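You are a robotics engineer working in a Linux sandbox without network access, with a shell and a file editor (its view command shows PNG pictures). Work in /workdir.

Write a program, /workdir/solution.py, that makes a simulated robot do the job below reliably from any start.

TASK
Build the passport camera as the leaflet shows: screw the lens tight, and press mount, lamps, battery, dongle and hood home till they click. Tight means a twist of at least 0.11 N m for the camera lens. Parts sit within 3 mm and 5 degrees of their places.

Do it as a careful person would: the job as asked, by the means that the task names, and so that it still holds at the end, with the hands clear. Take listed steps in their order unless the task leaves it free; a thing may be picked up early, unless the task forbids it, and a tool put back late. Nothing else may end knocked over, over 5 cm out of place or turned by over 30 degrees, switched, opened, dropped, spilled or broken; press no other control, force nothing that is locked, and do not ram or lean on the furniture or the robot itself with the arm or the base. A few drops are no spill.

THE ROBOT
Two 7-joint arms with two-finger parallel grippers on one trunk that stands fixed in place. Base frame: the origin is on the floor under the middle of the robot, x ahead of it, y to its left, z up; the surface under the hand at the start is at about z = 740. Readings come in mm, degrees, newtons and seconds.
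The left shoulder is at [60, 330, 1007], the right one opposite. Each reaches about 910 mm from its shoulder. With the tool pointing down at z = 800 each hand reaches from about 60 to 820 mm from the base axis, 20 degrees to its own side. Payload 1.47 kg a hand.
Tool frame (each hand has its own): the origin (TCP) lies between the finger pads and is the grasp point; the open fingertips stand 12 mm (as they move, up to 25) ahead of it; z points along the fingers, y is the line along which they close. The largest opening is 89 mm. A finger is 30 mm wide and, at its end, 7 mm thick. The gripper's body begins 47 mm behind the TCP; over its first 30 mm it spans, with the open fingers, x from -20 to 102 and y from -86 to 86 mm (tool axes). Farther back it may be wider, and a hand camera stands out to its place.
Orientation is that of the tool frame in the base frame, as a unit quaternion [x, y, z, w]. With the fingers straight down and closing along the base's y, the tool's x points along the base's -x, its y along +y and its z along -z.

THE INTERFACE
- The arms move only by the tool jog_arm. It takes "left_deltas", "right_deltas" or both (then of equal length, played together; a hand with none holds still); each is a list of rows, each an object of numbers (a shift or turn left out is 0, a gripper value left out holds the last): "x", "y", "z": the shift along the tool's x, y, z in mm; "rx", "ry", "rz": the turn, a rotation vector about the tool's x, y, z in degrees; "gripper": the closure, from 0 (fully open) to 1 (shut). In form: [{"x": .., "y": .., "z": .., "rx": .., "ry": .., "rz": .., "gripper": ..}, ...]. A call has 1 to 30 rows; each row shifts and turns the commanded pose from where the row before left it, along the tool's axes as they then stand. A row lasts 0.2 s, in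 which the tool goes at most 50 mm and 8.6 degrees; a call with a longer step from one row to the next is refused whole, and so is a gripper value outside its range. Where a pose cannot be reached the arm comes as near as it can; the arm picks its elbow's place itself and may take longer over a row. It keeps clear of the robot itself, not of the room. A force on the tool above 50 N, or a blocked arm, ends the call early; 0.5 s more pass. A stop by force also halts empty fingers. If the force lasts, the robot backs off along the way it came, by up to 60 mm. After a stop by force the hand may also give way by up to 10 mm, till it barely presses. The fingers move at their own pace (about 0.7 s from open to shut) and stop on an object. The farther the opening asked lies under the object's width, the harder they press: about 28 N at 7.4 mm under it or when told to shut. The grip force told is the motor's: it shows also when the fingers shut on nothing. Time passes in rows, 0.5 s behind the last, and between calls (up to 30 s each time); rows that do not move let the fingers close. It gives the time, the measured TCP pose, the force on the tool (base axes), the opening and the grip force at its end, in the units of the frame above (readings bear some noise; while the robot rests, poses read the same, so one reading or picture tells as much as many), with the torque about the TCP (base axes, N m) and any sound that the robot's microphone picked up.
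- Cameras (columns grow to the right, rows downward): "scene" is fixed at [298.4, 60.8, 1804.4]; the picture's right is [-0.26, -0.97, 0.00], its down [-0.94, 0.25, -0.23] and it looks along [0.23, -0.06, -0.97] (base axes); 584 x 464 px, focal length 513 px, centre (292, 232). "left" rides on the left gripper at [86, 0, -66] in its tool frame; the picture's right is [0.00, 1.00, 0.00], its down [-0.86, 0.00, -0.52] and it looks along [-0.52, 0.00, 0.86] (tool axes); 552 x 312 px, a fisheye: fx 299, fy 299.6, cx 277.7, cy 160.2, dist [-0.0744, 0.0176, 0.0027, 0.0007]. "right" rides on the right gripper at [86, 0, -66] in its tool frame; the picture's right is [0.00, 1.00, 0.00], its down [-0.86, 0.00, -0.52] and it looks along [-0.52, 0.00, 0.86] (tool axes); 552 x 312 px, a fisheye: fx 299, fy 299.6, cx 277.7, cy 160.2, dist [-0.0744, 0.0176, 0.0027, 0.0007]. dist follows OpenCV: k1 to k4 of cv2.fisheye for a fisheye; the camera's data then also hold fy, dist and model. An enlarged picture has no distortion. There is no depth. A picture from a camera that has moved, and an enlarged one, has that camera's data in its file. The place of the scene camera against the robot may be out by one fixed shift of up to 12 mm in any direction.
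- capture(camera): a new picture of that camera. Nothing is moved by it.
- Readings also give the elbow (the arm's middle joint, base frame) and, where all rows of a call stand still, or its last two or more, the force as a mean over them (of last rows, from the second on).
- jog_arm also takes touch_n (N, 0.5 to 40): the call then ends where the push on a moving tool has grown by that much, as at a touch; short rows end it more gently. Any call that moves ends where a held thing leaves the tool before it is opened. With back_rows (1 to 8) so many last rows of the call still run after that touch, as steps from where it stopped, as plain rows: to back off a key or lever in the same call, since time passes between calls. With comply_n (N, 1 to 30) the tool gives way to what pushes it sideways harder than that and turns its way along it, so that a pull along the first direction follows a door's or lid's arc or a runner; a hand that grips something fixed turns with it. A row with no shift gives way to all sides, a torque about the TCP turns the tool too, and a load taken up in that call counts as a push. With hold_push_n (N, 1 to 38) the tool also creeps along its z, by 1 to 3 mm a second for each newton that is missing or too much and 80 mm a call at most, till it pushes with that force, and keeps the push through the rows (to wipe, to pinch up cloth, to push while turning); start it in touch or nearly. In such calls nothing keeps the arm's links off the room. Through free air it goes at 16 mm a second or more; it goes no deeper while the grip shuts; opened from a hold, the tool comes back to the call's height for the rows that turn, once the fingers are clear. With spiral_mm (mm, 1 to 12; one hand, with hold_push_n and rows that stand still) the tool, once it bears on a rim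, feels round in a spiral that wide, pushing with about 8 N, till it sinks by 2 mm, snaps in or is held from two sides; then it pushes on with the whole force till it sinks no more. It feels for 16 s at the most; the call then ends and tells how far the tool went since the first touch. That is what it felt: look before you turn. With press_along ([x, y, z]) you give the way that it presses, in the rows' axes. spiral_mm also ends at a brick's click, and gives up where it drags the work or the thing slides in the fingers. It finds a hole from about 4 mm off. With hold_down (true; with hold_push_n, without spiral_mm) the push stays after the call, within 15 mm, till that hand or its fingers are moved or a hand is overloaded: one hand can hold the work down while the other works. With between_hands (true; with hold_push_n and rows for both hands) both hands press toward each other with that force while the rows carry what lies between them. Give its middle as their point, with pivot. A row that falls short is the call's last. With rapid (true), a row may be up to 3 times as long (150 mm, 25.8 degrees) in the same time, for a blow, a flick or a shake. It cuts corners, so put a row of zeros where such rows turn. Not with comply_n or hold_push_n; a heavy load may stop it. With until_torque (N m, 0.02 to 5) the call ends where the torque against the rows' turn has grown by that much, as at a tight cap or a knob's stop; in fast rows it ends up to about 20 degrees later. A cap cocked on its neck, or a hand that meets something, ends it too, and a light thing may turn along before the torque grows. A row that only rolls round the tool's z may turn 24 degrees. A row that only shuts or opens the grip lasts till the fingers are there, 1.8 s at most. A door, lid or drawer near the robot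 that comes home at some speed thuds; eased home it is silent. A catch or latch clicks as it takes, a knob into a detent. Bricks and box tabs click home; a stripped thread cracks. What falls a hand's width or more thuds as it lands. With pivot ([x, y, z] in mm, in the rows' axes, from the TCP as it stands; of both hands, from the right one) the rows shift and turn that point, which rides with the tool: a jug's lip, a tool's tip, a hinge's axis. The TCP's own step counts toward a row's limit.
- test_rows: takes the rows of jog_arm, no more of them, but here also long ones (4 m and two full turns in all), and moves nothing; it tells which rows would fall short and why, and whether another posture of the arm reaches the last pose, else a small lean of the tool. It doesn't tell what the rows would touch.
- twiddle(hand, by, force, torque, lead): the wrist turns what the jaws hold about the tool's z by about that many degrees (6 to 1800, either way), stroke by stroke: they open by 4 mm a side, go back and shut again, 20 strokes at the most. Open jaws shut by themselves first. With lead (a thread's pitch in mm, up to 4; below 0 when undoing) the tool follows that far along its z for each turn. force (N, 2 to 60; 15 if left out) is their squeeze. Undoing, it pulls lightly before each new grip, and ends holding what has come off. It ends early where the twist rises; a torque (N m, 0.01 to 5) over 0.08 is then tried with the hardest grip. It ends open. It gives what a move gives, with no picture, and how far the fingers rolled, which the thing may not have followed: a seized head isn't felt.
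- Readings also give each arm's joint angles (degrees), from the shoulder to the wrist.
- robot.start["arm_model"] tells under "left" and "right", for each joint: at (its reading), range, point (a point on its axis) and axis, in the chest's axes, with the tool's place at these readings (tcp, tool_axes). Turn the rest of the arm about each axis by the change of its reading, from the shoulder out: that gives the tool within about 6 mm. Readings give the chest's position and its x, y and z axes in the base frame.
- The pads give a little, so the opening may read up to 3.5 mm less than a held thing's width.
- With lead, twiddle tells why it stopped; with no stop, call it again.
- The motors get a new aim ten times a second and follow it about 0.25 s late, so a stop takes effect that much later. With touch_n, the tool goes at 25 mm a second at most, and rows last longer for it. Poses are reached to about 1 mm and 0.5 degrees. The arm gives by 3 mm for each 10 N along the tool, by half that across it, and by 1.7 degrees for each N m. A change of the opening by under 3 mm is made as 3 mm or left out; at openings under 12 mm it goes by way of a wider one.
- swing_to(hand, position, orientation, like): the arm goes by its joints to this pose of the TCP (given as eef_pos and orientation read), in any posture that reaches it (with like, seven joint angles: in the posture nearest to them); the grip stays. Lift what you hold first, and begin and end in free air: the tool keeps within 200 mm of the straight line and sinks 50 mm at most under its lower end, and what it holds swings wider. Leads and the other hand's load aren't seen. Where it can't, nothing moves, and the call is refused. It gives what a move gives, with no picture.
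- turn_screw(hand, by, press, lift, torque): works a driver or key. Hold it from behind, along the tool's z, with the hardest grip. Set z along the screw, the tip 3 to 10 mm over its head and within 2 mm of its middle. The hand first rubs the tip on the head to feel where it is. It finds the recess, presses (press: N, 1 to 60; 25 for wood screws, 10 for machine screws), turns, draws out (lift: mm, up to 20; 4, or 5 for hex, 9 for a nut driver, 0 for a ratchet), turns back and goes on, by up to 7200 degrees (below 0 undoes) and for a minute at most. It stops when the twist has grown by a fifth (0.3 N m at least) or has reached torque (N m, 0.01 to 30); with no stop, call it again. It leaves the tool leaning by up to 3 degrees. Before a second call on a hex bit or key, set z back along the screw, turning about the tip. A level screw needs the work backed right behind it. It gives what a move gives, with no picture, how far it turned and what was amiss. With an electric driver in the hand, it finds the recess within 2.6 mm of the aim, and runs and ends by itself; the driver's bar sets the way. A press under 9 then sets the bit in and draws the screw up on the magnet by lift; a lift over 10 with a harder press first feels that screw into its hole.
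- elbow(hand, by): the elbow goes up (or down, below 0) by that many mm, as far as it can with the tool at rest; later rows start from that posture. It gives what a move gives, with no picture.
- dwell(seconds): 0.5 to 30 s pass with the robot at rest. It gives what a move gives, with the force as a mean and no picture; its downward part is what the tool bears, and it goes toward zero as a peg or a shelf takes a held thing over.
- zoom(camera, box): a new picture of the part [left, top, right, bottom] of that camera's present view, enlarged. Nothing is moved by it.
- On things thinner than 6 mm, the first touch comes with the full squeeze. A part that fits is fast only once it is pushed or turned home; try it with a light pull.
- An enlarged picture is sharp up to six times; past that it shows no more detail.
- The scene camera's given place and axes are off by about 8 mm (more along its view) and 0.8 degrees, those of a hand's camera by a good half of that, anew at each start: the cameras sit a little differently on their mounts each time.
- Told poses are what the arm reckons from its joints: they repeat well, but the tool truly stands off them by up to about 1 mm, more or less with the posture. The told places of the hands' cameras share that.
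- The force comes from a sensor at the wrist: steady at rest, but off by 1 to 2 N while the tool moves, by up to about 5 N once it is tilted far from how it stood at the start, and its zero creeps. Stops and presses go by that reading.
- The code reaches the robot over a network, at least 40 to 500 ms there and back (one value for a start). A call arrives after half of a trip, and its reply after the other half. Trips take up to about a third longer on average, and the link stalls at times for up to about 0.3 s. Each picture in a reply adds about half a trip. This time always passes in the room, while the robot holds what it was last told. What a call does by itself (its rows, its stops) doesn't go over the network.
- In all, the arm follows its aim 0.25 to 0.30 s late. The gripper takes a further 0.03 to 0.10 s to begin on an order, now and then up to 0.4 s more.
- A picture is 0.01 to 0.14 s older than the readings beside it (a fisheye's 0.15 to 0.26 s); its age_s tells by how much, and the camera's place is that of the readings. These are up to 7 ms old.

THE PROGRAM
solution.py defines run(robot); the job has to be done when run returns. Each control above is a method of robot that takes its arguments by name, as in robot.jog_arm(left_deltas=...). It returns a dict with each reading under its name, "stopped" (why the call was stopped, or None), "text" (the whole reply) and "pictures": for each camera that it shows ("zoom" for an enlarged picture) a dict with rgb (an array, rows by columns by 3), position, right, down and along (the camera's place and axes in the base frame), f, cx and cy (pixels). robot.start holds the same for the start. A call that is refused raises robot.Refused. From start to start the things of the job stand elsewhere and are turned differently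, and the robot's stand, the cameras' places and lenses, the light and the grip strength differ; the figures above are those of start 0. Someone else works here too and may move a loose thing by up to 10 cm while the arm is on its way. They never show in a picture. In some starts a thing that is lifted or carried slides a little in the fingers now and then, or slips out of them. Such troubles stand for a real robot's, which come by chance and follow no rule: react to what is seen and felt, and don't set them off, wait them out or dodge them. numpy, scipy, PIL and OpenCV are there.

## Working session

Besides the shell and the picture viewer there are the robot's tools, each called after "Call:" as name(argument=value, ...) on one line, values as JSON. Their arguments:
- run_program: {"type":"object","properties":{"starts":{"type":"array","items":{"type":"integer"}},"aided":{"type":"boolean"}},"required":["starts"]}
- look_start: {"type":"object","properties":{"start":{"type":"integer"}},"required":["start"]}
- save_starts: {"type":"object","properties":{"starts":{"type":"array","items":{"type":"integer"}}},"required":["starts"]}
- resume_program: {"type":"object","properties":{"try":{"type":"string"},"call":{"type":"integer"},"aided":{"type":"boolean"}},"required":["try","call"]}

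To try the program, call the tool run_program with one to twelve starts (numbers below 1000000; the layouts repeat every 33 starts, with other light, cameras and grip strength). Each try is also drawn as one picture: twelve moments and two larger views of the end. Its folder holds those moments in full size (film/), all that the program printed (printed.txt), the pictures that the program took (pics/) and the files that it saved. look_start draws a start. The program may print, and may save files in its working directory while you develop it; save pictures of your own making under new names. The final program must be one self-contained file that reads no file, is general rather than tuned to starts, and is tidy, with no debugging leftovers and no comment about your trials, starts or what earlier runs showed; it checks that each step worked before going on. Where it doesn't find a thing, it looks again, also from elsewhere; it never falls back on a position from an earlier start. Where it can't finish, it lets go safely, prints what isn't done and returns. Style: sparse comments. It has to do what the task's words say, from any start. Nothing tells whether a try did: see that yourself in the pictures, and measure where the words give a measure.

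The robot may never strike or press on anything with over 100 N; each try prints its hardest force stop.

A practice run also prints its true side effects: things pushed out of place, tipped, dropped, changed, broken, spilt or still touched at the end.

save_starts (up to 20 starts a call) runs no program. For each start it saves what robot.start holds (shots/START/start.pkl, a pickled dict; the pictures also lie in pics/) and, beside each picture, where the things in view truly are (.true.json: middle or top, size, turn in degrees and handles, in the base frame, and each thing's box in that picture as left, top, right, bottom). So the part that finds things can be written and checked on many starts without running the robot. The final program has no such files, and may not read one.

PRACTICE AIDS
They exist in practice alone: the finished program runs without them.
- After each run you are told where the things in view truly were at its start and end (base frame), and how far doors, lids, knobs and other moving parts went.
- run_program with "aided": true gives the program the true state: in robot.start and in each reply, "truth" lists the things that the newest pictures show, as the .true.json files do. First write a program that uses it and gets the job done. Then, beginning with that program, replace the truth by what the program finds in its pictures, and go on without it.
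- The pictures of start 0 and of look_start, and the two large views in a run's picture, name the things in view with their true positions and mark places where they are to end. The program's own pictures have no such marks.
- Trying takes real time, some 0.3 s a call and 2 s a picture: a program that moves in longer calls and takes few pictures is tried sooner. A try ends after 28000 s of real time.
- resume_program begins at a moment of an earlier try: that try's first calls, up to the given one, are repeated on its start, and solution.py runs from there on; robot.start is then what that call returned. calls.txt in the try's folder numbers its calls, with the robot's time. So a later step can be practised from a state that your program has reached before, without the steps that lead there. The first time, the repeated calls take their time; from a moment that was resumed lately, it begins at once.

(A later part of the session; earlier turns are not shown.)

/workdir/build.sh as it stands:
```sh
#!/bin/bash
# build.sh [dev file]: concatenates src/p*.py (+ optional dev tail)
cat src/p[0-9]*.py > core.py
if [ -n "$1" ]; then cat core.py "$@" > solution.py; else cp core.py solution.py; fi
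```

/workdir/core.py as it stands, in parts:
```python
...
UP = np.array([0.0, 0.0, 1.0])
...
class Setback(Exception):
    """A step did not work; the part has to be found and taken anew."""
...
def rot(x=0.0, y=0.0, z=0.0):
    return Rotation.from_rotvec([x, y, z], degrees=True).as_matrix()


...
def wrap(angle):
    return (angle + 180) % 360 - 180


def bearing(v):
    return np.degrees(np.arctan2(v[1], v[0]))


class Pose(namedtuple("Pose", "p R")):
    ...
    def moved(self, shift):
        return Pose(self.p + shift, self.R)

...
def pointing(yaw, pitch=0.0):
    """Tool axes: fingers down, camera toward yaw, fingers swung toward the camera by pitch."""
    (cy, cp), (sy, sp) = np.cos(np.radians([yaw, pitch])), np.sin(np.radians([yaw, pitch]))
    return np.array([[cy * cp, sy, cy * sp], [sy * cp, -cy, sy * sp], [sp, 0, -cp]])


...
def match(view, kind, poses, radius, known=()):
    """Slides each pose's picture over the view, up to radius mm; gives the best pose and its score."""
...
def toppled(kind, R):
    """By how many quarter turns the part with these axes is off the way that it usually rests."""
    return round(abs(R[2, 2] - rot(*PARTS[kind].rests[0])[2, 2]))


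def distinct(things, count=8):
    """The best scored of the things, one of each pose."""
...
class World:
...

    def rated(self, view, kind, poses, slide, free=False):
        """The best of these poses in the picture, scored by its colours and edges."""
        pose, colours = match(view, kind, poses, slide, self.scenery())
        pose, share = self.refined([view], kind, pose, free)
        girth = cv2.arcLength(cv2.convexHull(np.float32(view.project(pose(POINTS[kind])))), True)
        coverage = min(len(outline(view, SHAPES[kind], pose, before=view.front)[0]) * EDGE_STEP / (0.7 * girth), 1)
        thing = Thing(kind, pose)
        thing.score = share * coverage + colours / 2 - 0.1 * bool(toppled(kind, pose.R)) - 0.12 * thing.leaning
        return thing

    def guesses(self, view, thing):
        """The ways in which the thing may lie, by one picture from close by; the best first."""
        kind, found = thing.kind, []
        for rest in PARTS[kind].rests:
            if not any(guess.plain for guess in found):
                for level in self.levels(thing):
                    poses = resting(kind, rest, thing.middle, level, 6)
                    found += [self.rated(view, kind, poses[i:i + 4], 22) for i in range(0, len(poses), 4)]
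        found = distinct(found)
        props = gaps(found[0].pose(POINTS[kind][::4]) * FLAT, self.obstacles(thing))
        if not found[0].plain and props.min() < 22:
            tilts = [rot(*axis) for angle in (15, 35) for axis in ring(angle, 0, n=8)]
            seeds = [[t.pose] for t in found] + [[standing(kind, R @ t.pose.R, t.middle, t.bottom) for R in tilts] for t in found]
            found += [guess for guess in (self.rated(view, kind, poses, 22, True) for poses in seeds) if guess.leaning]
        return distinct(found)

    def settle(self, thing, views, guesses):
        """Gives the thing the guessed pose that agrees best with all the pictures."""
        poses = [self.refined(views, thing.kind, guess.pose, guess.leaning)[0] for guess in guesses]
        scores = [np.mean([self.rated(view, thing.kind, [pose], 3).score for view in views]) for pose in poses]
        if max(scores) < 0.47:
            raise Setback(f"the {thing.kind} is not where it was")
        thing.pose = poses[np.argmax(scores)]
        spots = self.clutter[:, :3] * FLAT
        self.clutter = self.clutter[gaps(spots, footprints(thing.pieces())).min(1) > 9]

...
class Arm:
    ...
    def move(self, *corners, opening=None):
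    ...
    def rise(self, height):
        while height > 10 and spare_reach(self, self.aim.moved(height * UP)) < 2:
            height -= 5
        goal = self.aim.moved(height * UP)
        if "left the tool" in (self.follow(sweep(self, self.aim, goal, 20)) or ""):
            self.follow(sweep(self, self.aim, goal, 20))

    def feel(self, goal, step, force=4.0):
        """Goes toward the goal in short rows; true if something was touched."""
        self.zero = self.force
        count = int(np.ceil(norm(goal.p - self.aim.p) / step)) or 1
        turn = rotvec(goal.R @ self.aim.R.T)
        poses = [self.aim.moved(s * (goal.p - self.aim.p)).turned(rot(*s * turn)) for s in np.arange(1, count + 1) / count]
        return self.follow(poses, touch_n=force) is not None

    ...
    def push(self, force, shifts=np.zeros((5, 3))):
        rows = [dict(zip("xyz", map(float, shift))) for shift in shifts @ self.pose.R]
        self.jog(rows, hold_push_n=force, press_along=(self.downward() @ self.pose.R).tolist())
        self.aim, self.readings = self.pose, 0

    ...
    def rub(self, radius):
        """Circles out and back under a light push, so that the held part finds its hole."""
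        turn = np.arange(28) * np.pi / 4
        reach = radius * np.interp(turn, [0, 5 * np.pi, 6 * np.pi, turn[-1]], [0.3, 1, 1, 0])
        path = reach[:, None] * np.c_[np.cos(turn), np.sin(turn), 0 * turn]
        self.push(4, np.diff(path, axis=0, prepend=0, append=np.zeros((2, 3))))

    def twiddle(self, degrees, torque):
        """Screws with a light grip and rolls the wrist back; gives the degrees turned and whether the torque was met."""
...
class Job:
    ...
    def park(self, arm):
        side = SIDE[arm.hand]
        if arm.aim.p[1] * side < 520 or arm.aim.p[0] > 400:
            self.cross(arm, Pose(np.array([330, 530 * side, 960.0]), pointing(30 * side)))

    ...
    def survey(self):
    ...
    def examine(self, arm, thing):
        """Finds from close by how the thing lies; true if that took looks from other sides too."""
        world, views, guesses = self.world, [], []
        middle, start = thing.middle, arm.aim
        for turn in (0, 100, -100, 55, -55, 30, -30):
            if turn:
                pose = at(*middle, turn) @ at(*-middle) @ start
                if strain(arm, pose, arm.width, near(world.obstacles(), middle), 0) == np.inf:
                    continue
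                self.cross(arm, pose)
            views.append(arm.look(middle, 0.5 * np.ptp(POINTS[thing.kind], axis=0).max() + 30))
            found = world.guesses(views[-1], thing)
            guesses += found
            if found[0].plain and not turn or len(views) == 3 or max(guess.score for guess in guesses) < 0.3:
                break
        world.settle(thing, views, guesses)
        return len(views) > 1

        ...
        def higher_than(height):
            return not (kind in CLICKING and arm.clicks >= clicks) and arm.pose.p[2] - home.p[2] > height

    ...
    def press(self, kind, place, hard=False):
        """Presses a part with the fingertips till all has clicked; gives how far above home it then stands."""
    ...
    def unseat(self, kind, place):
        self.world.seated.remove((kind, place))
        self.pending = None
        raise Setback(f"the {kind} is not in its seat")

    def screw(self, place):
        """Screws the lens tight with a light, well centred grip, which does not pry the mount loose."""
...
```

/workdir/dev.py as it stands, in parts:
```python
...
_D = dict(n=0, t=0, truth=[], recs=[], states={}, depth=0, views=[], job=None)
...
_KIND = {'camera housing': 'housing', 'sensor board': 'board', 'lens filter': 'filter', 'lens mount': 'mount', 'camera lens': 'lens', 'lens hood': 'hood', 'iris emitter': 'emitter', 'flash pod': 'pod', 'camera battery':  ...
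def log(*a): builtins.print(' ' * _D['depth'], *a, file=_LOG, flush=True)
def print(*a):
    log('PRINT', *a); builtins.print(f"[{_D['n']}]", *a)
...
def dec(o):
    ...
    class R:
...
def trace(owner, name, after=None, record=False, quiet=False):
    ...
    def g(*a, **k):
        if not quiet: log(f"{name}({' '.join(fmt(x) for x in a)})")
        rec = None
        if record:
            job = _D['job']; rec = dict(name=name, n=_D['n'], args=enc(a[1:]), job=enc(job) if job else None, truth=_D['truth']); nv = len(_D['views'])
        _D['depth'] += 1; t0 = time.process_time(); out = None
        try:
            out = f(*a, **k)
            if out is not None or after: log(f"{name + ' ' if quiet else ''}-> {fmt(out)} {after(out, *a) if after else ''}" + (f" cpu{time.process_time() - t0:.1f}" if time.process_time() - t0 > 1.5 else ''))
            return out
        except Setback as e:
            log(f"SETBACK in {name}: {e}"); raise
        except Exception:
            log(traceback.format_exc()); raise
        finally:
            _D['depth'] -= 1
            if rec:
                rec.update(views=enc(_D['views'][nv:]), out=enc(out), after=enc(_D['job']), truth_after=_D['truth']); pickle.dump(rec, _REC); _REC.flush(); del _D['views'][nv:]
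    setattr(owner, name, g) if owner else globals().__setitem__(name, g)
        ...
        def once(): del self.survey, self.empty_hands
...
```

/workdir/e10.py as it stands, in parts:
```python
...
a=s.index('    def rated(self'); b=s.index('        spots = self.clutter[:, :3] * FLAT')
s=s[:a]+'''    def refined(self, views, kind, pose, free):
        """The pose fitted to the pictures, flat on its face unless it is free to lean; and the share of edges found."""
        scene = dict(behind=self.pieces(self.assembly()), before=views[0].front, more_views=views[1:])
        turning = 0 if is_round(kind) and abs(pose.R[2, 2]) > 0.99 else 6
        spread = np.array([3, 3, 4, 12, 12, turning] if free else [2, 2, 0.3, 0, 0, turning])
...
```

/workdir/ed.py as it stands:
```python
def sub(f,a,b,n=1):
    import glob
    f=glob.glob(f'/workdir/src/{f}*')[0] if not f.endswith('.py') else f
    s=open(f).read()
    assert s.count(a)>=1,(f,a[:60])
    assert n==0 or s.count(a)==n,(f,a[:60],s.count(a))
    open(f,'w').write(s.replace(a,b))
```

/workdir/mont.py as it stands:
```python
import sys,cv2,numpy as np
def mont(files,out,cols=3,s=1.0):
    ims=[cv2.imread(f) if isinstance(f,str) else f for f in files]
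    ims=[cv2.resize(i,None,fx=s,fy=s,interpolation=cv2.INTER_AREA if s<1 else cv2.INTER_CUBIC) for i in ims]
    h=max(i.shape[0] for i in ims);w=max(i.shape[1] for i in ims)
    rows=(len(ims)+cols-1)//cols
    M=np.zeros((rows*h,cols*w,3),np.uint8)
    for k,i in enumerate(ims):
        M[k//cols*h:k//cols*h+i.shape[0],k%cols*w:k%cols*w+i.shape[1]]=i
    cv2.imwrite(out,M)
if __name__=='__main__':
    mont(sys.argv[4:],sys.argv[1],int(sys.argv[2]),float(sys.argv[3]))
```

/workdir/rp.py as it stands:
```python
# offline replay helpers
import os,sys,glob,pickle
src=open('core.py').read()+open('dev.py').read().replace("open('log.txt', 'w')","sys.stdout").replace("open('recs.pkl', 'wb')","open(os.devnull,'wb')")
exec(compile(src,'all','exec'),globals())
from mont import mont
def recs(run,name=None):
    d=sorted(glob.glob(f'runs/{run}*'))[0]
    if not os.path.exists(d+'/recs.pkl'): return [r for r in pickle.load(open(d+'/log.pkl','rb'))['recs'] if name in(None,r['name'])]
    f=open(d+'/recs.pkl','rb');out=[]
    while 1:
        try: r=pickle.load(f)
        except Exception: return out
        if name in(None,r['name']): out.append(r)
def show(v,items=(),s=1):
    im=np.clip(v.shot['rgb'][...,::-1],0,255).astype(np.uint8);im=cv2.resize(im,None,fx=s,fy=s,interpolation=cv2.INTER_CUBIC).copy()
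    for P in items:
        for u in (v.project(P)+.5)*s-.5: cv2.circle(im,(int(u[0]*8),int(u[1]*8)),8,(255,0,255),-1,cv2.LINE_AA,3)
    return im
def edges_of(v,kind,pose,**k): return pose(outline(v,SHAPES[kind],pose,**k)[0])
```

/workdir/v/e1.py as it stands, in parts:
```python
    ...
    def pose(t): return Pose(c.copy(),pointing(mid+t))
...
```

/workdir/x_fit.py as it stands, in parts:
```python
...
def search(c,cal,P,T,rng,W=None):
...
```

```bash
cd /workdir && awk '/DROP lens/{f=1} f' runs/024_start16/log.txt | grep -v "capture\|zoom\|fit housing\|g89 =>\|park(\|prepare\|empty_h" | sed 's/  */ /g; s/jog_arm //' | cut -c1-200 | sed -n 3,100p
```

```text
 #752 1650s L 5r => <612.2,-30.5,871.9 y-43 p0> w50.1 F[-1.4, 1.7, 0.7] 
 survey()
 #760 1666s L 22r => <330.5,530.1,958.9 y30 p0> w88.8 F[-1.4, 1.5, 0.8] 
 -> None housing <635.6,-90.6,740.0 yaw-89.9 z1.000> loose hoo(775,239):1.20 len(551,46):0.67 clutter 1902 cpu3.2
 ==== INSTALL lens [-30. 0. 39.] after call 767
 take( lens<550.6,46.4,740.0 yaw0.0 z1.000> (-30.00 0.00 38.60))
 choose -> (Plan(3.8 l <550.6,46.4,779.8 y-45 p0> w42 o56 -> <635.5,-60.6,778.6 yaw-0.0 z1.000>) True) 
 #768 1684s R 22r => <330.2,-530.1,959.2 y-30 p-0> w88.8 F[0.8, -0.4, 0.2] 
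 #769 1689s L 24r g56 => <550.6,45.8,829.9 y-45 p0> w56.1 F[-1.6, 1.5, 0.9] 
 examine( L lens<550.6,46.4,740.0 yaw0.0 z1.000>)
 -> False lens<548.7,47.9,740.0 yaw0.0 z1.000>TRUE [548.0, 48.0, 762.0] yaw61.0 tilt0 z[740.0, 784.0]
 choose -> (Plan(2.7 l <548.7,47.9,779.7 y-45 p0> w42 o56 -> <635.5,-60.6,778.6 yaw0.0 z1.000>) True) 
 #771 1691s L 2r g56 => <549.2,47.7,830.0 y-45 p0> w56.1 F[-1.7, 1.8, 0.9] 
 #772 1694s L 14r touch_n=5 => <549.2,47.0,778.9 y-45 p-0> w56.1 F[-1.6, 1.6, 0.8] 
 #773 1696s L 1r g34 => <549.2,47.0,779.1 y-45 p0> w42.0 F[-1.5, 1.9, 0.9] 
 -> (Plan(2.7 l <548.7,47.9,779.7 y-45 p0> w42 o56 -> <635.5,-60.6,778.6 yaw0.0 z1.000>) True) 
 insert( L <635.5,-60.6,778.6 yaw0.0 z1.000> (-30.00 0.00 38.60))
 #774 1699s L 12r => <636.1,-61.2,833.4 y-45 p0> w42.0 F[-1.6, 1.8, -0.4] 
 sight( L (-30.00 0.00 38.60))
 fit lens moved [-0. 0. -0.] turn [-0.2 -0.2 0. ] share 0.77
 fit mount moved [-0.1 0.1 -0. ] turn [-0. 0. -0.1] share 0.96
 -> <634.0,-60.3,777.8 yaw0.0 z1.000> hold <-1.0,-0.0,39.2 y-45 p-0> at <635.5,-60.6,794.2 yaw0.0 z1.000> TRUE [635.0, -60.0, 816.0] yaw61.0 tilt0 z[794.0, 838.0] housing <634.2,-90.4,740.0 yaw-89.9 z
 #776 1700s L 2r => <635.3,-62.1,829.5 y-45 p-0> w42.0 F[-1.4, 1.8, -0.3] 
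 #777 1702s L 7r touch_n=4.00 => <635.0,-60.9,821.0 y-45 p-0> w42.0 F[-1.0, 2.2, -0.2] 7 : TOUCH
 #778 1704s L 5r hold_push_n=5 => <634.9,-60.9,821.0 y-45 p-0> w42.0 F[-0.8, 2.2, 5.1] 
 #779 1706s L 5r hold_push_n=4 => <634.9,-60.9,821.0 y-45 p-0> w42.0 F[-0.1, 1.8, 3.8] 
 #780 1712s L 30r hold_push_n=4 => <635.0,-60.9,821.0 y-45 p-0> w42.0 F[-2.2, 1.5, 3.6] 
 #781 1714s L 5r hold_push_n=8 => <634.9,-60.8,821.0 y-45 p-0> w42.0 F[0.6, 0.1, 6.8] 
 #782 1715s L 5r hold_push_n=2 => <635.0,-60.9,821.0 y-45 p-0> w42.0 F[-1.8, 1.6, 1.5] 
 enclosed(L)
 #783 1716s L 2r => <634.9,-61.1,823.4 y-45 p-0> w42.0 F[-1.5, 1.9, -0.6] 
 #784 1718s L 3r => <634.3,-62.2,823.2 y-45 p-0> w42.0 F[0.7, 3.9, -0.4] 
 #785 1719s L 3r => <637.7,-58.6,823.6 y-45 p-0> w42.0 F[-1.4, 1.8, -0.2] 
 #786 1720s L 3r => <634.4,-60.6,823.7 y-45 p-0> w42.0 F[-1.4, 1.8, -0.4] 
 -> False 
 #787 1721s L 2r => <635.0,-60.7,833.7 y-45 p-0> w42.0 F[-1.5, 1.7, -0.4] 
 #788 1722s L 2r => <635.0,-60.6,833.5 y-45 p-0> w42.0 F[-1.6, 1.8, -0.5] 
 sight( L (-30.00 0.00 38.60))
 fit lens moved [ 0.2 -0.2 -0. ] turn [-0. -0.1 0. ] share 0.70
 fit lens moved [ 0.2 -0.1 -0.1] turn [ 0.1 -0.2 0. ] share 0.71
 fit lens moved [ 0.2 -0.1 -0.1] turn [ 0.2 -0.2 0. ] share 0.72
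 fit mount moved [-0.1 0.1 0. ] turn [-0. 0. -0.1] share 0.98
 -> <634.1,-60.2,778.7 yaw0.0 z1.000> hold <-0.7,0.0,39.2 y-45 p-0> at <634.3,-60.0,794.3 yaw0.0 z1.000> TRUE [634.0, -60.0, 816.0] yaw61.0 tilt0 z[794.0, 838.0] housing <634.3,-90.3,740.0 yaw-89.8 z1
 #790 1723s L 2r => <634.6,-61.0,830.3 y-45 p-0> w42.0 F[-1.5, 1.8, -0.2] 
 #791 1726s L 7r touch_n=4.00 => <634.7,-60.6,821.2 y-45 p-0> w42.0 F[-1.6, 1.8, -1.1] heard: pop | 7 : TOUCH
 #792 1727s L 5r hold_push_n=5 => <634.4,-60.8,821.9 y-45 p-0> w42.0 F[-1.4, 2.2, 5.3] 
 #793 1729s L 5r hold_push_n=4 => <634.1,-60.8,822.0 y-45 p-0> w42.0 F[-0.5, 1.7, 3.2] 
 #794 1735s L 30r hold_push_n=4 => <634.4,-60.5,821.9 y-45 p-0> w42.0 F[-2.0, 1.8, 4.5] 
 #795 1737s L 5r hold_push_n=8 => <634.3,-60.4,821.9 y-45 p-0> w42.0 F[-1.8, 1.8, 7.5] 
 #796 1739s L 5r hold_push_n=2 => <634.2,-60.4,822.0 y-45 p-0> w42.0 F[-1.4, 1.5, 1.4] 
 enclosed(L)
 #797 1740s L 2r => <634.3,-60.4,823.8 y-45 p-0> w42.0 F[-1.6, 1.9, -1.1] 
 #798 1741s L 3r => <633.7,-61.7,824.6 y-45 p-0> w42.0 F[0.8, 3.6, -1.3] 
 #799 1742s L 3r => <635.3,-60.5,823.9 y-45 p-0> w42.0 F[-4.0, 0.3, -1.2] 
 #800 1743s L 3r => <634.8,-61.1,824.2 y-45 p-0> w42.0 F[-1.6, 1.8, -1.0] 
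 -> True 
 #801 1744s L 1r g49 => <634.8,-61.2,824.5 y-45 p-0> w48.9 F[-1.5, 2.0, 0.6] 
 #802 1746s L 5r => <635.0,-61.0,864.0 y-45 p-0> w48.9 F[-1.6, 1.8, 0.5] 
 press( lens (-30.00 0.00 38.60))
 #803 1753s L 30r => <330.4,529.6,961.0 y30 p-0> w48.9 F[-1.6, 1.7, 0.4] 
 #804 1758s R 24r g29 => <633.6,-59.9,873.7 y30 p0> w29.7 F[0.9, -0.4, 0.3] 
 #806 1759s R 2r => <634.0,-59.3,859.2 y30 p0> w29.7 F[0.8, -0.3, 0.1] 
 #807 1761s R 11r touch_n=4.00 => <634.7,-58.8,852.3 y30 p0> w29.7 F[0.9, -0.2, 0.8] 7 : TOUCH
 #808 1763s R 5r hold_push_n=5 => <634.3,-59.2,852.1 y30 p1> w29.7 F[1.3, 0.2, 4.1] 
 #809 1770s R 30r hold_push_n=4 => <634.7,-59.3,852.1 y30 p0> w29.7 F[0.2, -0.9, 3.8] 
 #810 1771s R 5r hold_push_n=10 => <634.3,-59.5,851.7 y30 p1> w30.0 F[0.7, -0.6, 10.6] 
 #811 1773s R 5r hold_push_n=18 => <634.5,-59.7,850.6 y30 p1> w30.9 F[1.7, -0.9, 17.2] heard: snap
 #812 1774s R 5r hold_push_n=2 => <634.4,-59.7,851.5 y30 p1> w28.8 F[1.0, -0.3, 0.0] 3 : the held thing left the tool
 #813 1776s R 5r => <634.4,-59.2,876.8 y30 p1> w28.8 F[1.3, -0.3, 0.0] 
 SETBACK in press: the lens is not in its seat
 PRINT Looking again: the lens is not in its seat
 #814 1778s R 5r => <634.7,-59.6,901.4 y30 p1> w28.8 F[0.7, -0.3, 0.1] 
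 survey()
 #815 1783s R 23r => <328.7,-529.5,960.0 y-30 p0> w28.8 F[0.9, -0.2, 0.1] 
 #823 1799s L 24r => <330.0,530.5,960.1 y30 p0> w88.8 F[-1.5, 2.1, 0.5] 
 -> None housing <636.2,-91.1,740.0 yaw-89.9 z1.000> loose hoo(776,239):1.16 len(637,-54):0.74 clutter 1897 cpu3.3
 ==== INSTALL lens [-30. 0. 39.] after call 830
 take( lens<636.8,-54.0,766.0 yaw0.0 z1.000> (-30.00 0.00 38.60))
 choose -> (Plan(3.4 r <636.8,-54.0,805.8 y45 p0> w42 o56 -> <636.1,-61.1,778.6 yaw0.0 z1.000>) True) 
 #831 1816s R 14r => <519.8,-279.8,999.8 y0 p36> w88.5 F[0.3, -0.3, 0.5] J[-116 37 127 144 -63 38 53] 
 #832 1820s R swing_to position=(520.00 -280.00 1000.00) => <520.2,-280.0,1000.6 y-0 p0> w88.5 F[1.2, -0.4, 0.5] J[ 7 -2 -1 114 0 68 6] 
 #833 1823s R 16r g56 => <636.9,-54.7,855.3 y45 p-0> w56.4 F[0.8, -0.4, 0.4] 
 examine( R lens<636.8,-54.0,766.0 yaw0.0 z1.000>)
 #835 1836s R 18r => <636.8,-54.2,855.6 y145 p0> w56.4 F[1.1, -0.5, 0.1] 
 #837 1852s R 30r => <636.8,-54.5,855.4 y-52 p-0> w56.4 F[0.8, -0.3, 0.3] 
 #838 1853s R 2r => <636.9,-54.5,855.3 y-55 p-0> w56.4 F[0.6, -0.4, 0.3] 
 -> True lens<634.7,-60.4,781.6 yaw-0.4 z1.000>TRUE [633.0, -60.0, 804.0] yaw60.0 tilt0 z[782.0, 826.0] cpu33.8
 choose -> (Plan(2.1 r <634.6,-60.3,821.3 y15 p0> w42 o56 -> <636.1,-61.1,778.6 yaw-0.4 z1.000>) True) 
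 #840 1873s R 14r g56 => <634.4,-60.1,871.0 y15 p0> w56.4 F[0.9, -0.5, 0.3] 
 #841 1876s R 14r touch_n=5 => <634.9,-60.0,821.4 y15 p0> w56.4 F[1.0, 0.0, 0.5] 
 #842 1878s R 1r g34 => <634.9,-59.9,821.6 y15 p0> w41.1 F[0.5, -0.3, 0.3] 
 -> (Plan(2.1 r <634.6,-60.3,821.3 y15 p0> w42 o56 -> <636.1,-61.1,778.6 yaw-0.4 z1.000>) True) cpu34.2
 insert( R <636.1,-61.1,778.6 yaw-0.4 z1.000> (-30.00 0.00 38.60))
 !! MOVED camera housing [634.0, -90.0, 760.0] yaw-90.0 -> [631.0, -91.0, 760.0] yaw-89.0 tilt0
 !! MOVED lens filter [634.0, -60.0, 783.0] yaw31.0 -> [635.0, -61.0, 797.0] yaw32.0 tilt180
 !! MOVED lens mount [633.0, -60.0, 777.0] yaw-90.0 -> [635.0, -61.0, 791.0] yaw-89.0 tilt0
 #843 1879s R 3r => <636.6,-60.9,835.4 y15 p0> w41.1 F[0.7, -0.5, -1.6] heard: pop
 sight( R (-30.00 0.00 38.60))
```

```bash
cd /workdir && cat > t37.py <<'E'
import sys,glob,re
for d in sorted(sum([glob.glob(f'runs/{a}*') for a in sys.argv[1:]],[])):
    L=[re.sub(' +',' ',l.strip()) for l in open(d+'/log.txt')]
    for i,l in enumerate(L):
        m=re.match(r'-> <[\d.]+,[-\d.]+,(77[\d.]+) .*hold <[-\d.]+,[-\d.]+,([\d.]+) .* at <[\d.]+,[-\d.]+,([\d.]+).*?(?:TRUE.*?z\[([\d.]+))?',l)
        if m and 'fit lens' in ' '.join(L[i-5:i]) and 'fit hood' not in ' '.join(L[i-6:i]):
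            t=re.search(r'TRUE.*?z\[([\d.]+)',l)
            f=next(x for x in L[i:] if 'touch_n' in x);z=float(re.search(r'=> <[\d.]+,[-\d.]+,([\d.]+)',f)[1])
            p=next((x for x in L[i:] if re.match(r'-> [-\d.]+$',x)),'')
            q=next((x for x in L[i+3:] if 'hold_push_n=5' in x),'=> <0,0,0');q=re.search(r'=> <[\d.]+,[-\d.]+,([\d.]+)',q)[1]
            e=next((x for x in L[i:] if 'DONE lens' in x),'');n=L.index(e) if e else 0
            q2=next((x for x in L[n::-1] if 'hold_push_n=5' in x),'=> <0,0,0');q2=re.search(r'=> <[\d.]+,[-\d.]+,([\d.]+)',q2)[1]
            print(d[5:].replace('start',''),'seat',m[1],'hold',m[2],'at',m[3],t and t[1],'bottom',round(z-float(m[2]),1),'TOUCH'*('TOUCH' in f),'pop'*('pop' in f),'press',p,q,q2)
E
python t37.py 018 019 020 023 024
```

```text
018_5 seat 779.0 hold 40.4 at 794.8 795.0 bottom 782.1 TOUCH pop press -> 0.79 822.0 822.0
018_8 seat 778.2 hold 40.2 at 795.5 795.0 bottom 781.4 TOUCH pop press  821.5 0
019_10 seat 778.4 hold 39.9 at 793.8 794.0 bottom 781.1 TOUCH  press -> 3.02 821.0 847.4
019_11 seat 777.9 hold 40.4 at 794.7 795.0 bottom 783.7   press -> 2.92 850.3 846.9
019_4 seat 777.6 hold 41.0 at 794.1 795.0 bottom 780.6 TOUCH  press -> 2.32 821.6 846.3
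019_8 seat 778.5 hold 39.1 at 794.9 795.0 bottom 782.7   press -> 3.42 850.9 847.6
020_12 seat 777.9 hold 39.8 at 793.9 795.0 bottom 783.3   press -> 2.98 852.0 848.8
020_14 seat 777.9 hold 41.0 at 794.3 795.0 bottom 782.5   press -> 2.72 850.1 846.8
020_15 seat 777.8 hold 40.9 at 795.7 796.0 bottom 783.7   press -> 3.22 850.6 847.2
020_16 seat 778.7 hold 40.6 at 795.3 795.0 bottom 783.0   press -> 3.68 852.7 849.4
020_17 seat 776.4 hold 41.7 at 794.0 795.0 bottom 782.4 TOUCH  press -> 1.82 824.1 846.3
020_17 seat 776.5 hold 42.2 at 795.0 797.0 bottom 781.0   press -> 1.82 849.3 846.3
020_18 seat 777.9 hold 39.4 at 794.0 795.0 bottom 783.3 TOUCH  press -> 2.82 822.8 847.2
020_18 seat 777.7 hold 39.5 at 795.6 796.0 bottom 783.3   press -> 2.82 850.2 847.2
020_19 seat 778.1 hold 39.9 at 793.4 794.0 bottom 783.5 TOUCH  press -> 2.92 823.4 847.2
023_0 seat 777.9 hold 40.5 at 795.7 796.0 bottom 783.2   press -> 2.82 850.3 847.5
024_13 seat 777.7 hold 40.0 at 796.2 796.0 bottom 783.8   press -> 3.02 850.4 847.2
024_16 seat 777.8 hold 39.2 at 794.2 794.0 bottom 781.8 TOUCH  press -> 0.32 821.0 0
024_16 seat 778.7 hold 39.2 at 794.3 794.0 bottom 782.0 TOUCH pop press -> 0.32 821.9 0
024_16 seat 778.5 hold 39.9 at 795.5 795.0 bottom 782.9   press -> 0.32 852.5 0
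024_16 seat 778.7 hold 40.1 at 795.2 795.0 bottom 792.4 TOUCH  press -> 0.32 832.5 0
024_16 seat 778.7 hold 42.9 at 798.5 801.0 bottom 790.4 TOUCH  press -> 0.32 833.2 0
024_16 seat 778.8 hold 48.8 at 795.7 804.0 bottom 784.0   press -> 0.32 848.5 0
024_7 seat 778.4 hold 40.0 at 794.9 795.0 bottom 782.1   press -> 3.32 850.8 847.5
```

```bash
cd /workdir && cat > e18.py <<'E'
from ed import sub
sub('p7','''        # A lens that meets its thread while gripped pries the mount loose, so it is let go just before.
        if not arm.feel(home.moved((part.drop if kind == "lens" else -3) * UP), 1.5) and kind == "lens":
            return True
        arm.push(5)
''','''        if kind == "lens":
            # A lens that meets its thread while gripped pries the mount loose, so it is let go just before.
            if arm.feel(home.moved(part.drop * UP), 1.5) and higher_than(part.drop + 0.5):
                arm.push(4)
                arm.rub(radius)
            return not higher_than(part.rim + 2)
        arm.feel(home.moved(-3 * UP), 1.5)
        arm.push(5)
''')
sub('p2','(16,), 5.5, 2.3, 4.3,','(16,), 5.5, 3, 4.3,')
sub('p7','''        if not -2.5 < height < (part.rim + part.catch) / 2:
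''','''        if not -2.5 < height < (part.rim + 3 if kind == "lens" else (part.rim + part.catch) / 2):
''')
sub('p7','''        for _ in range(6):
            arm.move(Pose(centre, pointing(outward + 45)), opening=54)
            turned, tight = arm.twiddle(600, 0.18)
            if tight and turned < 15:
                arm.rise(55)
                return
        raise Setback("the lens does not get tight")
''','''        for _ in range(5):
            arm.move(Pose(centre, pointing(outward + 45)), opening=54)
            tight = arm.twiddle(600, 0.18)
            if tight:
                break
        arm.rise(55)
        return tight
''')
sub('p7','''"""Screws the lens tight with a light, well centred grip, which does not pry the mount loose."""''','''"""Screws the lens with a light, well centred grip, which spares the mount; true once it is tight."""''')
sub('p6','''        return float(re.search(r"rolled: (\\S+)", reply["text"])[1]), "torque" in (reply["stopped"] or "")''','''        return "torque" in (reply["stopped"] or "") and float(re.search(r"rolled: (\\S+)", reply["text"])[1]) < 15''')
sub('p6','gives the degrees turned and whether the torque was met.','true if the torque was met at once.')
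sub('p7','''            self.screw(place)
            if self.press(kind, place) > 2:
                raise Setback("the lens is not screwed down")
''','''            tight, down = self.screw(place), self.press(kind, place) < 2
            if not (tight or down):
                self.unseat(kind, place)
            if not (tight and down):
                raise Setback("the lens is not screwed tight")
''')
E
python e18.py; cat > seg.sh <<'E'
#!/bin/bash
# seg.sh RUN FROMCALL TOCALL [width]
awk -v a=$2 -v b=$3 '{if (match($0,/#[0-9]+ /)) n=substr($0,RSTART+1,RLENGTH-2)+0} n>=a && n<=b' runs/$1/log.txt | grep -v "capture\|zoom\|fit housing\|g89 =>\|park(\|prepare\|empty_h\|survey()" | sed 's/  */ /g; s/jog_arm //; s/hold_push_n/P/; s/touch_n/T/' | cut -c1-${4:-170}
E
chmod +x seg.sh; ./seg.sh 024_start16 645 668; grep -n "50 N\|above 50\|force on the tool" runs/024_start7/log.txt | cut -c1-250
```

```text
 #645 1405s R 2r => <588.7,-199.6,817.5 y90 p52> w12.0 F[-0.1, 0.7, 0.3] 
 #646 1408s R 14r T=4.00 => <589.2,-200.4,802.7 y90 p52> w12.0 F[-0.2, 0.7, 0.4] 13 : TOUCH
 #647 1410s R 5r P=5 => <589.2,-200.4,802.7 y90 p52> w12.0 F[-2.2, 0.1, 4.7] 
 #648 1411s R 5r P=8 => <589.0,-200.5,802.5 y90 p52> w12.0 F[-1.6, 0.5, 9.2] 
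 #649 1413s R 5r P=14 => <589.0,-200.5,802.5 y91 p52> w12.0 F[-3.5, 0.0, 13.8] 
 #650 1414s R 5r P=20 => <588.9,-200.6,802.3 y91 p52> w12.0 F[-4.0, 0.1, 20.4] 
 #651 1416s R 5r P=2 => <587.0,-201.6,801.8 y90 p52> w12.0 F[-0.5, -0.3, 0.9] 
 #652 1417s R 1r g19 => <587.6,-200.4,802.8 y90 p52> w19.2 F[-0.4, 0.7, 0.2] 
 #653 1419s R 6r => <586.6,-200.8,852.2 y90 p52> w19.2 F[-0.4, 0.7, 0.1] 
 press( dongle (88.00 -45.00 26))
 #654 1422s R 14r g0 => <589.9,-178.0,860.2 y45 p0> w0.0 F[0.3, 0.0, 0.1] 
 #656 1424s R 2r => <590.4,-178.2,848.8 y45 p0> w0.0 F[0.5, -0.2, 0.2] 
 #657 1426s R 14r T=4.00 => <591.0,-178.4,844.4 y45 p0> w0.0 F[0.7, -0.1, 0.9] 7 : TOUCH
 #658 1427s R 5r P=5 => <590.1,-178.4,844.5 y45 p0> w0.0 F[1.0, 0.1, 4.6] 
 #659 1429s R 5r P=10 => <591.1,-178.1,844.3 y45 p0> w0.0 F[-0.8, -0.5, 10.9] 
 #660 1430s R 5r P=18 => <590.0,-178.3,844.1 y45 p1> w0.0 F[-1.6, -1.0, 19.4] 
 #661 1432s R 5r P=24 => <589.8,-178.3,844.0 y45 p1> w0.0 F[-1.6, 0.2, 25.8] 
 #662 1434s R 5r P=28 => <589.8,-178.3,844.0 y45 p1> w0.0 F[-2.4, -1.0, 30.2] 
 #663 1435s R 5r P=32 => <589.7,-178.3,844.0 y45 p2> w0.0 F[-2.3, -0.8, 33.9] 
 #664 1437s R 5r P=35 => <589.6,-178.3,844.0 y45 p2> w0.0 F[-2.4, -0.7, 37.7] 
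 #665 1438s R 5r P=38 => <589.5,-178.4,844.0 y45 p2> w0.0 F[-1.4, -0.4, 39.9] 
 #666 1440s R 5r P=38 => <589.5,-178.4,844.0 y45 p2> w0.0 F[-3.2, 0.1, 40.3] 
 #667 1442s R 5r P=2 => <588.6,-178.8,844.5 y45 p0> w0.0 F[0.5, 0.6, 3.3] 
 #668 1443s R 5r => <587.5,-179.5,867.1 y45 p0> w0.0 F[0.2, -0.1, 0.3] 
 SETBACK in press: the dongle is not in its seat
 PRINT Looking again: the dongle is not in its seat
1299:  #732 1847s R jog_arm 5r hold_push_n=24 => <637.9,-97.5,834.1 y-0 p1> w0.0 F[-0.2, -1.1, 0.2] heard: snap |  5 : the force on the tool passed its limit at 50 N (the readings are from after the stop)
```

```bash
cd /workdir && ./seg.sh 024_start16 636 645 330 | tail -12; ./seg.sh 024_start16 684 725 200 | grep -v "choose\|fit \| => .*F\[[^]]*\] $" | cut -c1-260 | head -30
```

```text
 #640 1392s R 12r g26 => <452.8,-316.4,821.1 y-28 p-38> w26.1 F[0.3, 0.2, 0.2] 
 #641 1396s R 14r T=5 => <453.1,-316.1,770.5 y-28 p-38> w26.1 F[0.4, 0.2, 0.1] 
 #642 1397s R 1r g4 => <453.1,-316.1,770.5 y-28 p-38> w12.0 F[0.4, 0.4, 0.2] 
 -> (Plan(7.2 r <452.7,-316.0,770.7 y-28 p-38> w12 o26 -> <591.4,-177.7,766.0 yaw90.0 z1.000>) True) cpu13.7
 insert( R <591.4,-177.7,766.0 yaw90.0 z1.000> (88.00 -45.00 26))
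 #643 1404s R 30r => <591.2,-197.9,828.1 y90 p52> w12.0 F[-0.3, 0.8, 0.0] 
 sight( R (88.00 -45.00 26))
 fit dongle moved [0. 0.2 0.2] turn [ 0. -0. 0.] share 0.17
 fit dongle moved [0.3 1. 1.2] turn [-0. 0.1 0. ] share 0.56
 fit dongle moved [0.3 0.9 1.6] turn [-0. 0.1 0.1] share 0.56
 -> <589.5,-178.3,766.1 yaw90.1 z1.000> hold <-13.8,0.3,38.9 y0 p52> at <591.4,-175.8,793.2 yaw90.0 z1.000> TRUE [590.0, -177.0, 827.0] yaw90.0 tilt180 z[805.0, 849.0] housing <634.4,-90.3,740.0 yaw-89.9 z1.000> TRUE [634.0, -90.0, 760.0] yaw-90.0 tilt0 z[740.0, 781.0]
 #645 1405s R 2r => <588.7,-199.6,817.5 y90 p52> w12.0 F[-0.1, 0.7, 0.3] 
 -> None housing <635.4,-91.8,740.0 yaw-90.0 z1.000> loose hoo(775,238):1.10 len(433,261):0.86 don(590,-181):0.97 clutter 1895 cpu4.6
 ==== INSTALL dongle [ 88. -45. 26.] after call 685
 take( dongle<589.5,-181.2,766.0 yaw90.0 z1.000> (88.00 -45.00 26))
 examine( R dongle<589.5,-181.2,766.0 yaw90.0 z1.000>)
 -> True dongle<587.6,-180.4,766.0 yaw91.7 z1.000>TRUE [586.0, -180.0, 797.0] yaw90.0 tilt180 z[775.0, 819.0] cpu23.6
 #694 1528s R 14r T=5 => <578.8,-181.3,814.3 y2 p30> w32.7 F[-0.1, 0.2, 0.6] J[ 5 18 6 130 -70 7 76] 
 #695 1529s R 1r g11 => <578.6,-181.1,814.5 y2 p30> w18.9 F[-0.3, 0.1, 0.6] J[ 5 18 6 130 -70 7 77] 
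 -> (Plan(6.6 r <578.5,-180.7,813.7 y2 p30> w18.6 o33 -> <416.0,-193.9,741.9 yaw120.0 z0.500>) False) cpu25.5
 set_down( R <416.0,-193.9,741.9 yaw120.0 z0.500>)
 #698 1539s R 10r T=4.00 => <448.6,-175.4,772.5 y30 p-30> w18.9 F[0.6, -0.4, 1.2] 10 : TOUCH
 !! MOVED signing dongle [439.0, -180.0, 756.0] yaw120.0 -> [439.0, -180.0, 746.0] yaw120.0 tilt90
 take( dongle<412.3,-196.0,746.0 yaw120.0 z-0.000> (88.00 -45.00 26))
 examine( R dongle<412.3,-196.0,746.0 yaw120.0 z-0.000>)
 -> False dongle<459.6,-169.3,745.9 yaw-60.2 z-0.000>TRUE [439.0, -180.0, 746.0] yaw120.0 tilt90 z[740.0, 752.0]
 -> (Plan(10.5 r <431.8,-185.2,766.7 y30 p0> w18.6 o33 -> <424.0,-152.3,746.0 yaw30.0 z-0.000>) False) cpu2.7
 set_down( R <424.0,-152.3,746.0 yaw30.0 z-0.000>)
 #709 1563s R 10r T=4.00 => <440.8,-180.1,767.0 y120 p-0> w18.9 F[0.5, -0.2, 0.4] 10 : TOUCH
 take( dongle<424.0,-152.3,746.0 yaw30.0 z-0.000> (88.00 -45.00 26))
 examine( R dongle<424.0,-152.3,746.0 yaw30.0 z-0.000>)
 -> False dongle<425.1,-152.0,745.9 yaw29.9 z0.000>TRUE [435.0, -171.0, 746.0] yaw-150.0 tilt90 z[740.0, 752.0]
 -> (Plan(6.2 r <442.9,-183.0,770.5 y-60 p-38> w18.6 o33 -> <590.4,-179.9,766.0 yaw90.0 z1.000>) True) 
 insert( R <590.4,-179.9,766.0 yaw90.0 z1.000> (88.00 -45.00 26))
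 #719 1586s R 24r => <565.7,-180.3,827.8 y-0 p52> w18.9 F[0.3, 0.4, 0.5] J[ 4 14 14 134 -138 25 149] 
 sight( R (88.00 -45.00 26))
 -> <590.7,-178.2,766.3 yaw90.1 z1.000> hold <-12.7,0.1,41.6 y-90 p-0> at <590.6,-180.5,792.2 yaw89.8 z1.000> TRUE [589.0, -180.0, 813.0] yaw-90.0 tilt0 z[791.0, 835.0] housing <635.5,-90.1,740.0 yaw-
 #721 1587s R 2r => <565.4,-178.5,817.9 y0 p52> w18.9 F[0.1, 0.6, 0.8] J[ 4 16 15 134 -140 26 151] 
 #722 1589s R 14r T=4.00 => <565.5,-178.3,811.2 y0 p52> w18.9 F[-0.3, 0.2, 0.9] J[ 4 17 15 134 -140 27 151] 6 : TOUCH
 #723 1591s R 5r P=5 => <565.3,-178.2,810.0 y0 p52> w18.9 F[-1.7, -0.3, 4.6] J[ 4 17 15 134 -141 28 152] 
 #724 1592s R 5r P=4 => <565.3,-178.2,810.1 y0 p52> w18.9 F[-1.7, -0.3, 4.8] J[ 4 17 15 134 -141 27 152] 
 #725 1599s R 30r P=4 => <565.3,-178.3,809.9 y0 p52> w18.9 F[0.0, 0.0, 3.9] J[ 4 17 15 134 -141 27 152] 
```

```bash
cd /workdir && ./build.sh && cat > t38.py <<'E'
exec(open('rp.py').read())
_D['live']=False
P_=builtins.print
ims=[];marg=[]
for d in sorted(sum([glob.glob(f'runs/{a}*') for a in sys.argv[1:]],[])):
    if not os.path.exists(d+'/log.pkl'): continue
    for r in recs(d[5:],'examine'):
        th=dec(r['args'][1])
        if th.kind!='dongle': continue
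        tr=[x for x in r['truth_after'] if _KIND.get(x['name'])=='dongle']
        if not tr or tr[0]['tilt']!=90: continue
        w=dec(r['job']).world
        for v in dec(r['views']):
            g=w.guesses(v,th)
            b=g[0]
            flip=b.pose@Pose(np.array([0,0,53.5]),rot(x=180))
            f=w.rated(v,'dongle',[flip],3)
            marg.append(b.score-f.score)
            if marg[-1]<.2 or not b.plain:
                P_(d[5:],r['n'],f"{b.score:.2f} flip {f.score:.2f} b{bearing(b.pose.R[:,2]):.0f} yaw{tr[0]['yaw']} lean{b.leaning}")
                ims.append(cv2.resize(show(v,[edges_of(v,'dongle',b.pose)]),(200,200)))
P_(np.percentile(marg,[0,10,50]).round(2).tolist(),len(marg))
mont(ims[:18],'v/a.png',6)
E
python t38.py 019 020 023 024
```

```text
019_start10 421 1.45 flip 1.29 b141 yaw-129.0 leanFalse
019_start11 376 1.36 flip 1.23 b-4 yaw86.0 leanFalse
019_start4 305 0.08 flip 0.08 b71 yaw144.0 leanFalse
019_start8 338 1.45 flip 1.27 b-166 yaw-76.0 leanFalse
020_start14 340 1.41 flip 1.25 b67 yaw157.0 leanFalse
020_start16 316 1.41 flip 1.24 b-177 yaw-87.0 leanFalse
020_start16 318 1.09 flip 1.28 b3 yaw-87.0 leanFalse
020_start17 353 1.43 flip 1.24 b-83 yaw7.0 leanFalse
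020_start19 357 1.37 flip 1.17 b170 yaw-100.0 leanFalse
023_start0 674 1.08 flip 0.92 b140 yaw-130.0 leanFalse
023_start0 674 1.30 flip 1.30 b140 yaw-130.0 leanFalse
023_start0 674 1.39 flip 1.26 b141 yaw-130.0 leanFalse
023_start0 720 1.45 flip 1.25 b-137 yaw133.0 leanFalse
023_start0 722 1.36 flip 1.18 b-137 yaw133.0 leanFalse
024_start13 826 1.08 flip 0.85 b-102 yaw168.0 leanFalse
024_start13 826 1.13 flip 0.85 b-97 yaw168.0 leanTrue
024_start13 826 1.34 flip 1.19 b-102 yaw168.0 leanFalse
024_start16 588 1.43 flip 1.25 b-177 yaw-87.0 leanFalse
024_start16 590 1.14 flip 1.33 b3 yaw-87.0 leanFalse
024_start16 593 1.29 flip 1.29 b3 yaw-87.0 leanFalse
024_start16 616 0.49 flip 0.52 b166 yaw-87.0 leanFalse
024_start16 616 0.56 flip 0.48 b-9 yaw-87.0 leanFalse
024_start16 616 0.51 flip 0.55 b-25 yaw-87.0 leanFalse
024_start16 634 0.78 flip 0.27 b-27 yaw151.0 leanTrue
024_start16 634 1.36 flip 1.26 b151 yaw151.0 leanFalse
024_start16 634 0.02 flip 0.00 b23 yaw151.0 leanFalse
024_start16 702 1.31 flip 1.20 b-150 yaw120.0 leanFalse
[-0.19, -0.0, 0.18] 41
```

View /workdir/v/a.png

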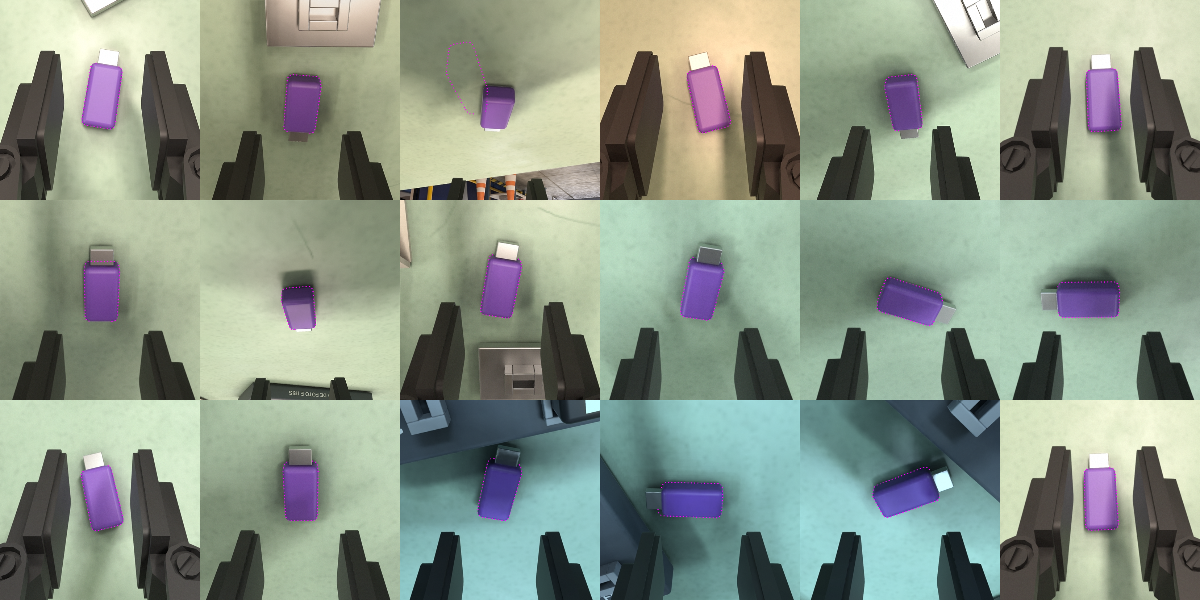

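```bash
cd /workdir && cat > e19.py <<'E'
from ed import sub
sub('p4','''    def rated(self, view, kind, poses, slide, free=False):
        """The best of these poses in the picture, scored by its colours and edges."""
''','''    def rated(self, view, former, poses, slide, free=False):
        """The best of these poses in the picture, scored by its colours, its edges and the way that it lay before."""
        kind = former.kind
''')
sub('p4','''        thing.score = share * coverage + colours / 2 - 0.1 * bool(toppled(kind, pose.R)) - 0.12 * thing.leaning
''','''        odds = 0.04 * (pose.R[:, 2] @ former.pose.R[:, 2] - 1) - 0.08 * bool(toppled(kind, pose.R)) - 0.12 * thing.leaning
        thing.score = share * coverage + colours / 2 + odds
''')
sub('p4','''        kind, found = thing.kind, []
''','''        kind, found = thing.kind, []
''')
sub('p4','self.rated(view, kind, poses[i:i + 4], 22)','self.rated(view, thing, poses[i:i + 4], 22)')
sub('p4','''        found = distinct(found)
        props''','''        if kind == "dongle":
            best = distinct(found)[0].pose
            found += [self.rated(view, thing, [pose], 2) for pose in (thing.pose, best @ Pose(53.5 * UP, rot(x=180)))]
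        found = distinct(found)
        props''')
sub('p4','self.rated(view, kind, poses, 22, True)','self.rated(view, thing, poses, 22, True)')
sub('p4','self.rated(view, thing.kind, [pose], 3)','self.rated(view, thing, [pose], 3)')
sub('p7','''            if found[0].plain and not turn or len(views) == 3 or max(guess.score for guess in guesses) < 0.3:
''','''            clear = found[0].plain and all(found[0].score - rival.score > 0.1 for rival in found[1:])
            if clear and not turn or len(views) == 3 or max(guess.score for guess in guesses) < 0.3:
''')
sub('t38.py',"w.rated(v,'dongle',[flip],3)","w.rated(v,th,[flip],3)")
sub('t38.py',"if marg[-1]<.2 or not b.plain:","if abs(wrap(bearing(b.pose.R[:,2])-tr[0]['yaw']+90))>5 or not b.plain or b.score-g[1].score<.1:")
sub('t38.py',"flip {f.score:.2f}","flip {f.score:.2f} second {g[1].score:.2f}")
E
python e19.py; ./build.sh; python t38.py 019 020 023 024;  ./seg.sh 024_start12 46 72 | grep -v "fit \|choose" | tail -22
```

```text
019_start4 305 0.50 flip 0.13 second 0.07 b55 yaw144.0 leanFalse
023_start0 674 1.08 flip 0.84 second 0.97 b140 yaw-130.0 leanFalse
023_start0 674 1.30 flip 1.22 second 1.22 b140 yaw-130.0 leanFalse
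023_start0 720 1.45 flip 1.17 second 1.17 b-137 yaw133.0 leanFalse
023_start0 722 1.38 flip 1.10 second 1.14 b-137 yaw133.0 leanFalse
023_start0 733 1.43 flip 1.12 second 1.12 b-90 yaw-180.0 leanFalse
024_start13 826 1.08 flip 0.77 second 0.91 b-102 yaw168.0 leanFalse
024_start13 826 1.14 flip 0.97 second 0.96 b-103 yaw168.0 leanFalse
024_start13 826 1.34 flip 1.11 second 1.15 b-102 yaw168.0 leanFalse
024_start13 842 1.44 flip 1.09 second 1.09 b-120 yaw150.0 leanFalse
024_start16 590 1.33 flip 1.04 second 1.31 b-177 yaw-87.0 leanFalse
024_start16 593 1.30 flip 1.21 second 1.21 b3 yaw-87.0 leanFalse
024_start16 616 0.50 flip 0.42 second 0.47 b-47 yaw-87.0 leanFalse
024_start16 616 0.54 flip 0.46 second 0.46 b-9 yaw-87.0 leanFalse
024_start16 616 0.53 flip 0.47 second 0.49 b164 yaw-87.0 leanFalse
024_start16 634 0.89 flip 0.96 second 0.78 b151 yaw151.0 leanFalse
024_start16 634 1.28 flip 1.26 second 1.27 b151 yaw151.0 leanFalse
024_start16 634 0.24 flip 0.08 second 0.00 b-30 yaw151.0 leanFalse
024_start16 702 1.23 flip 1.20 second 1.20 b-150 yaw120.0 leanFalse
024_start16 714 1.43 flip 1.12 second 1.12 b-60 yaw-150.0 leanFalse
[-0.07, 0.08, 0.27] 41
 #46 86s L 5r => <693.6,-45.8,844.0 y-1 p14> w59.9 F[0.2, 0.2, -0.3] 
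 #54 104s L 24r => <328.7,529.5,960.1 y30 p0> w88.7 F[0.0, 0.1, -0.2] 
 -> None housing <692.8,-15.7,740.0 yaw88.8 z1.000> loose hoo(493,108):1.18 don(718,-219):1.14 emi(710,-327):1.07 emi(636,-329):1.05 fil(557,250):0.92 boa(698,-6):0.91 ba
 ==== INSTALL board [-30. 0. 26.] after call 61
 take( board<697.5,-6.1,776.0 yaw90.0 z1.000> (-30.00 0.00 26))
 #62 126s R 26r g66 => <697.9,-6.7,848.6 y-0 p7> w65.5 F[-0.2, 0.2, 0.2] 
 examine( R board<697.5,-6.1,776.0 yaw90.0 z1.000>)
 #64 134s R 18r => <697.9,-6.5,848.9 y100 p7> w65.5 F[-0.6, 0.3, -0.1] 
 #66 140s R 11r => <697.6,-5.8,848.8 y55 p7> w65.5 F[-0.1, 0.0, -0.4] 
 -> True board<696.1,-7.0,774.3 yaw-91.6 z0.949>TRUE [697.0, -8.0, 780.0] yaw-92.0 tilt18 z[766.0, 795.0] cpu18.5
 #68 154s R 9r g66 => <696.7,-12.5,846.2 y89 p14> w65.5 F[-0.2, 0.2, 0.2] 
 #69 158s R 14r T=5 => <696.7,-11.7,796.4 y89 p14> w65.5 F[-0.3, 0.1, -0.2] 
 #70 159s R 1r g44 => <694.4,-10.7,797.7 y89 p14> w44.8 F[-5.9, -0.6, 3.2] 
 #71 161s R 1r g66 => <693.7,-10.8,798.4 y89 p14> w65.5 F[-0.2, 0.3, 0.5] 
 SETBACK in take: the fingers missed the board
 PRINT Looking again: the fingers missed the board
 #72 162s R 5r => <696.7,-12.0,822.1 y89 p14> w65.5 F[-0.3, 0.0, -0.1] 
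```

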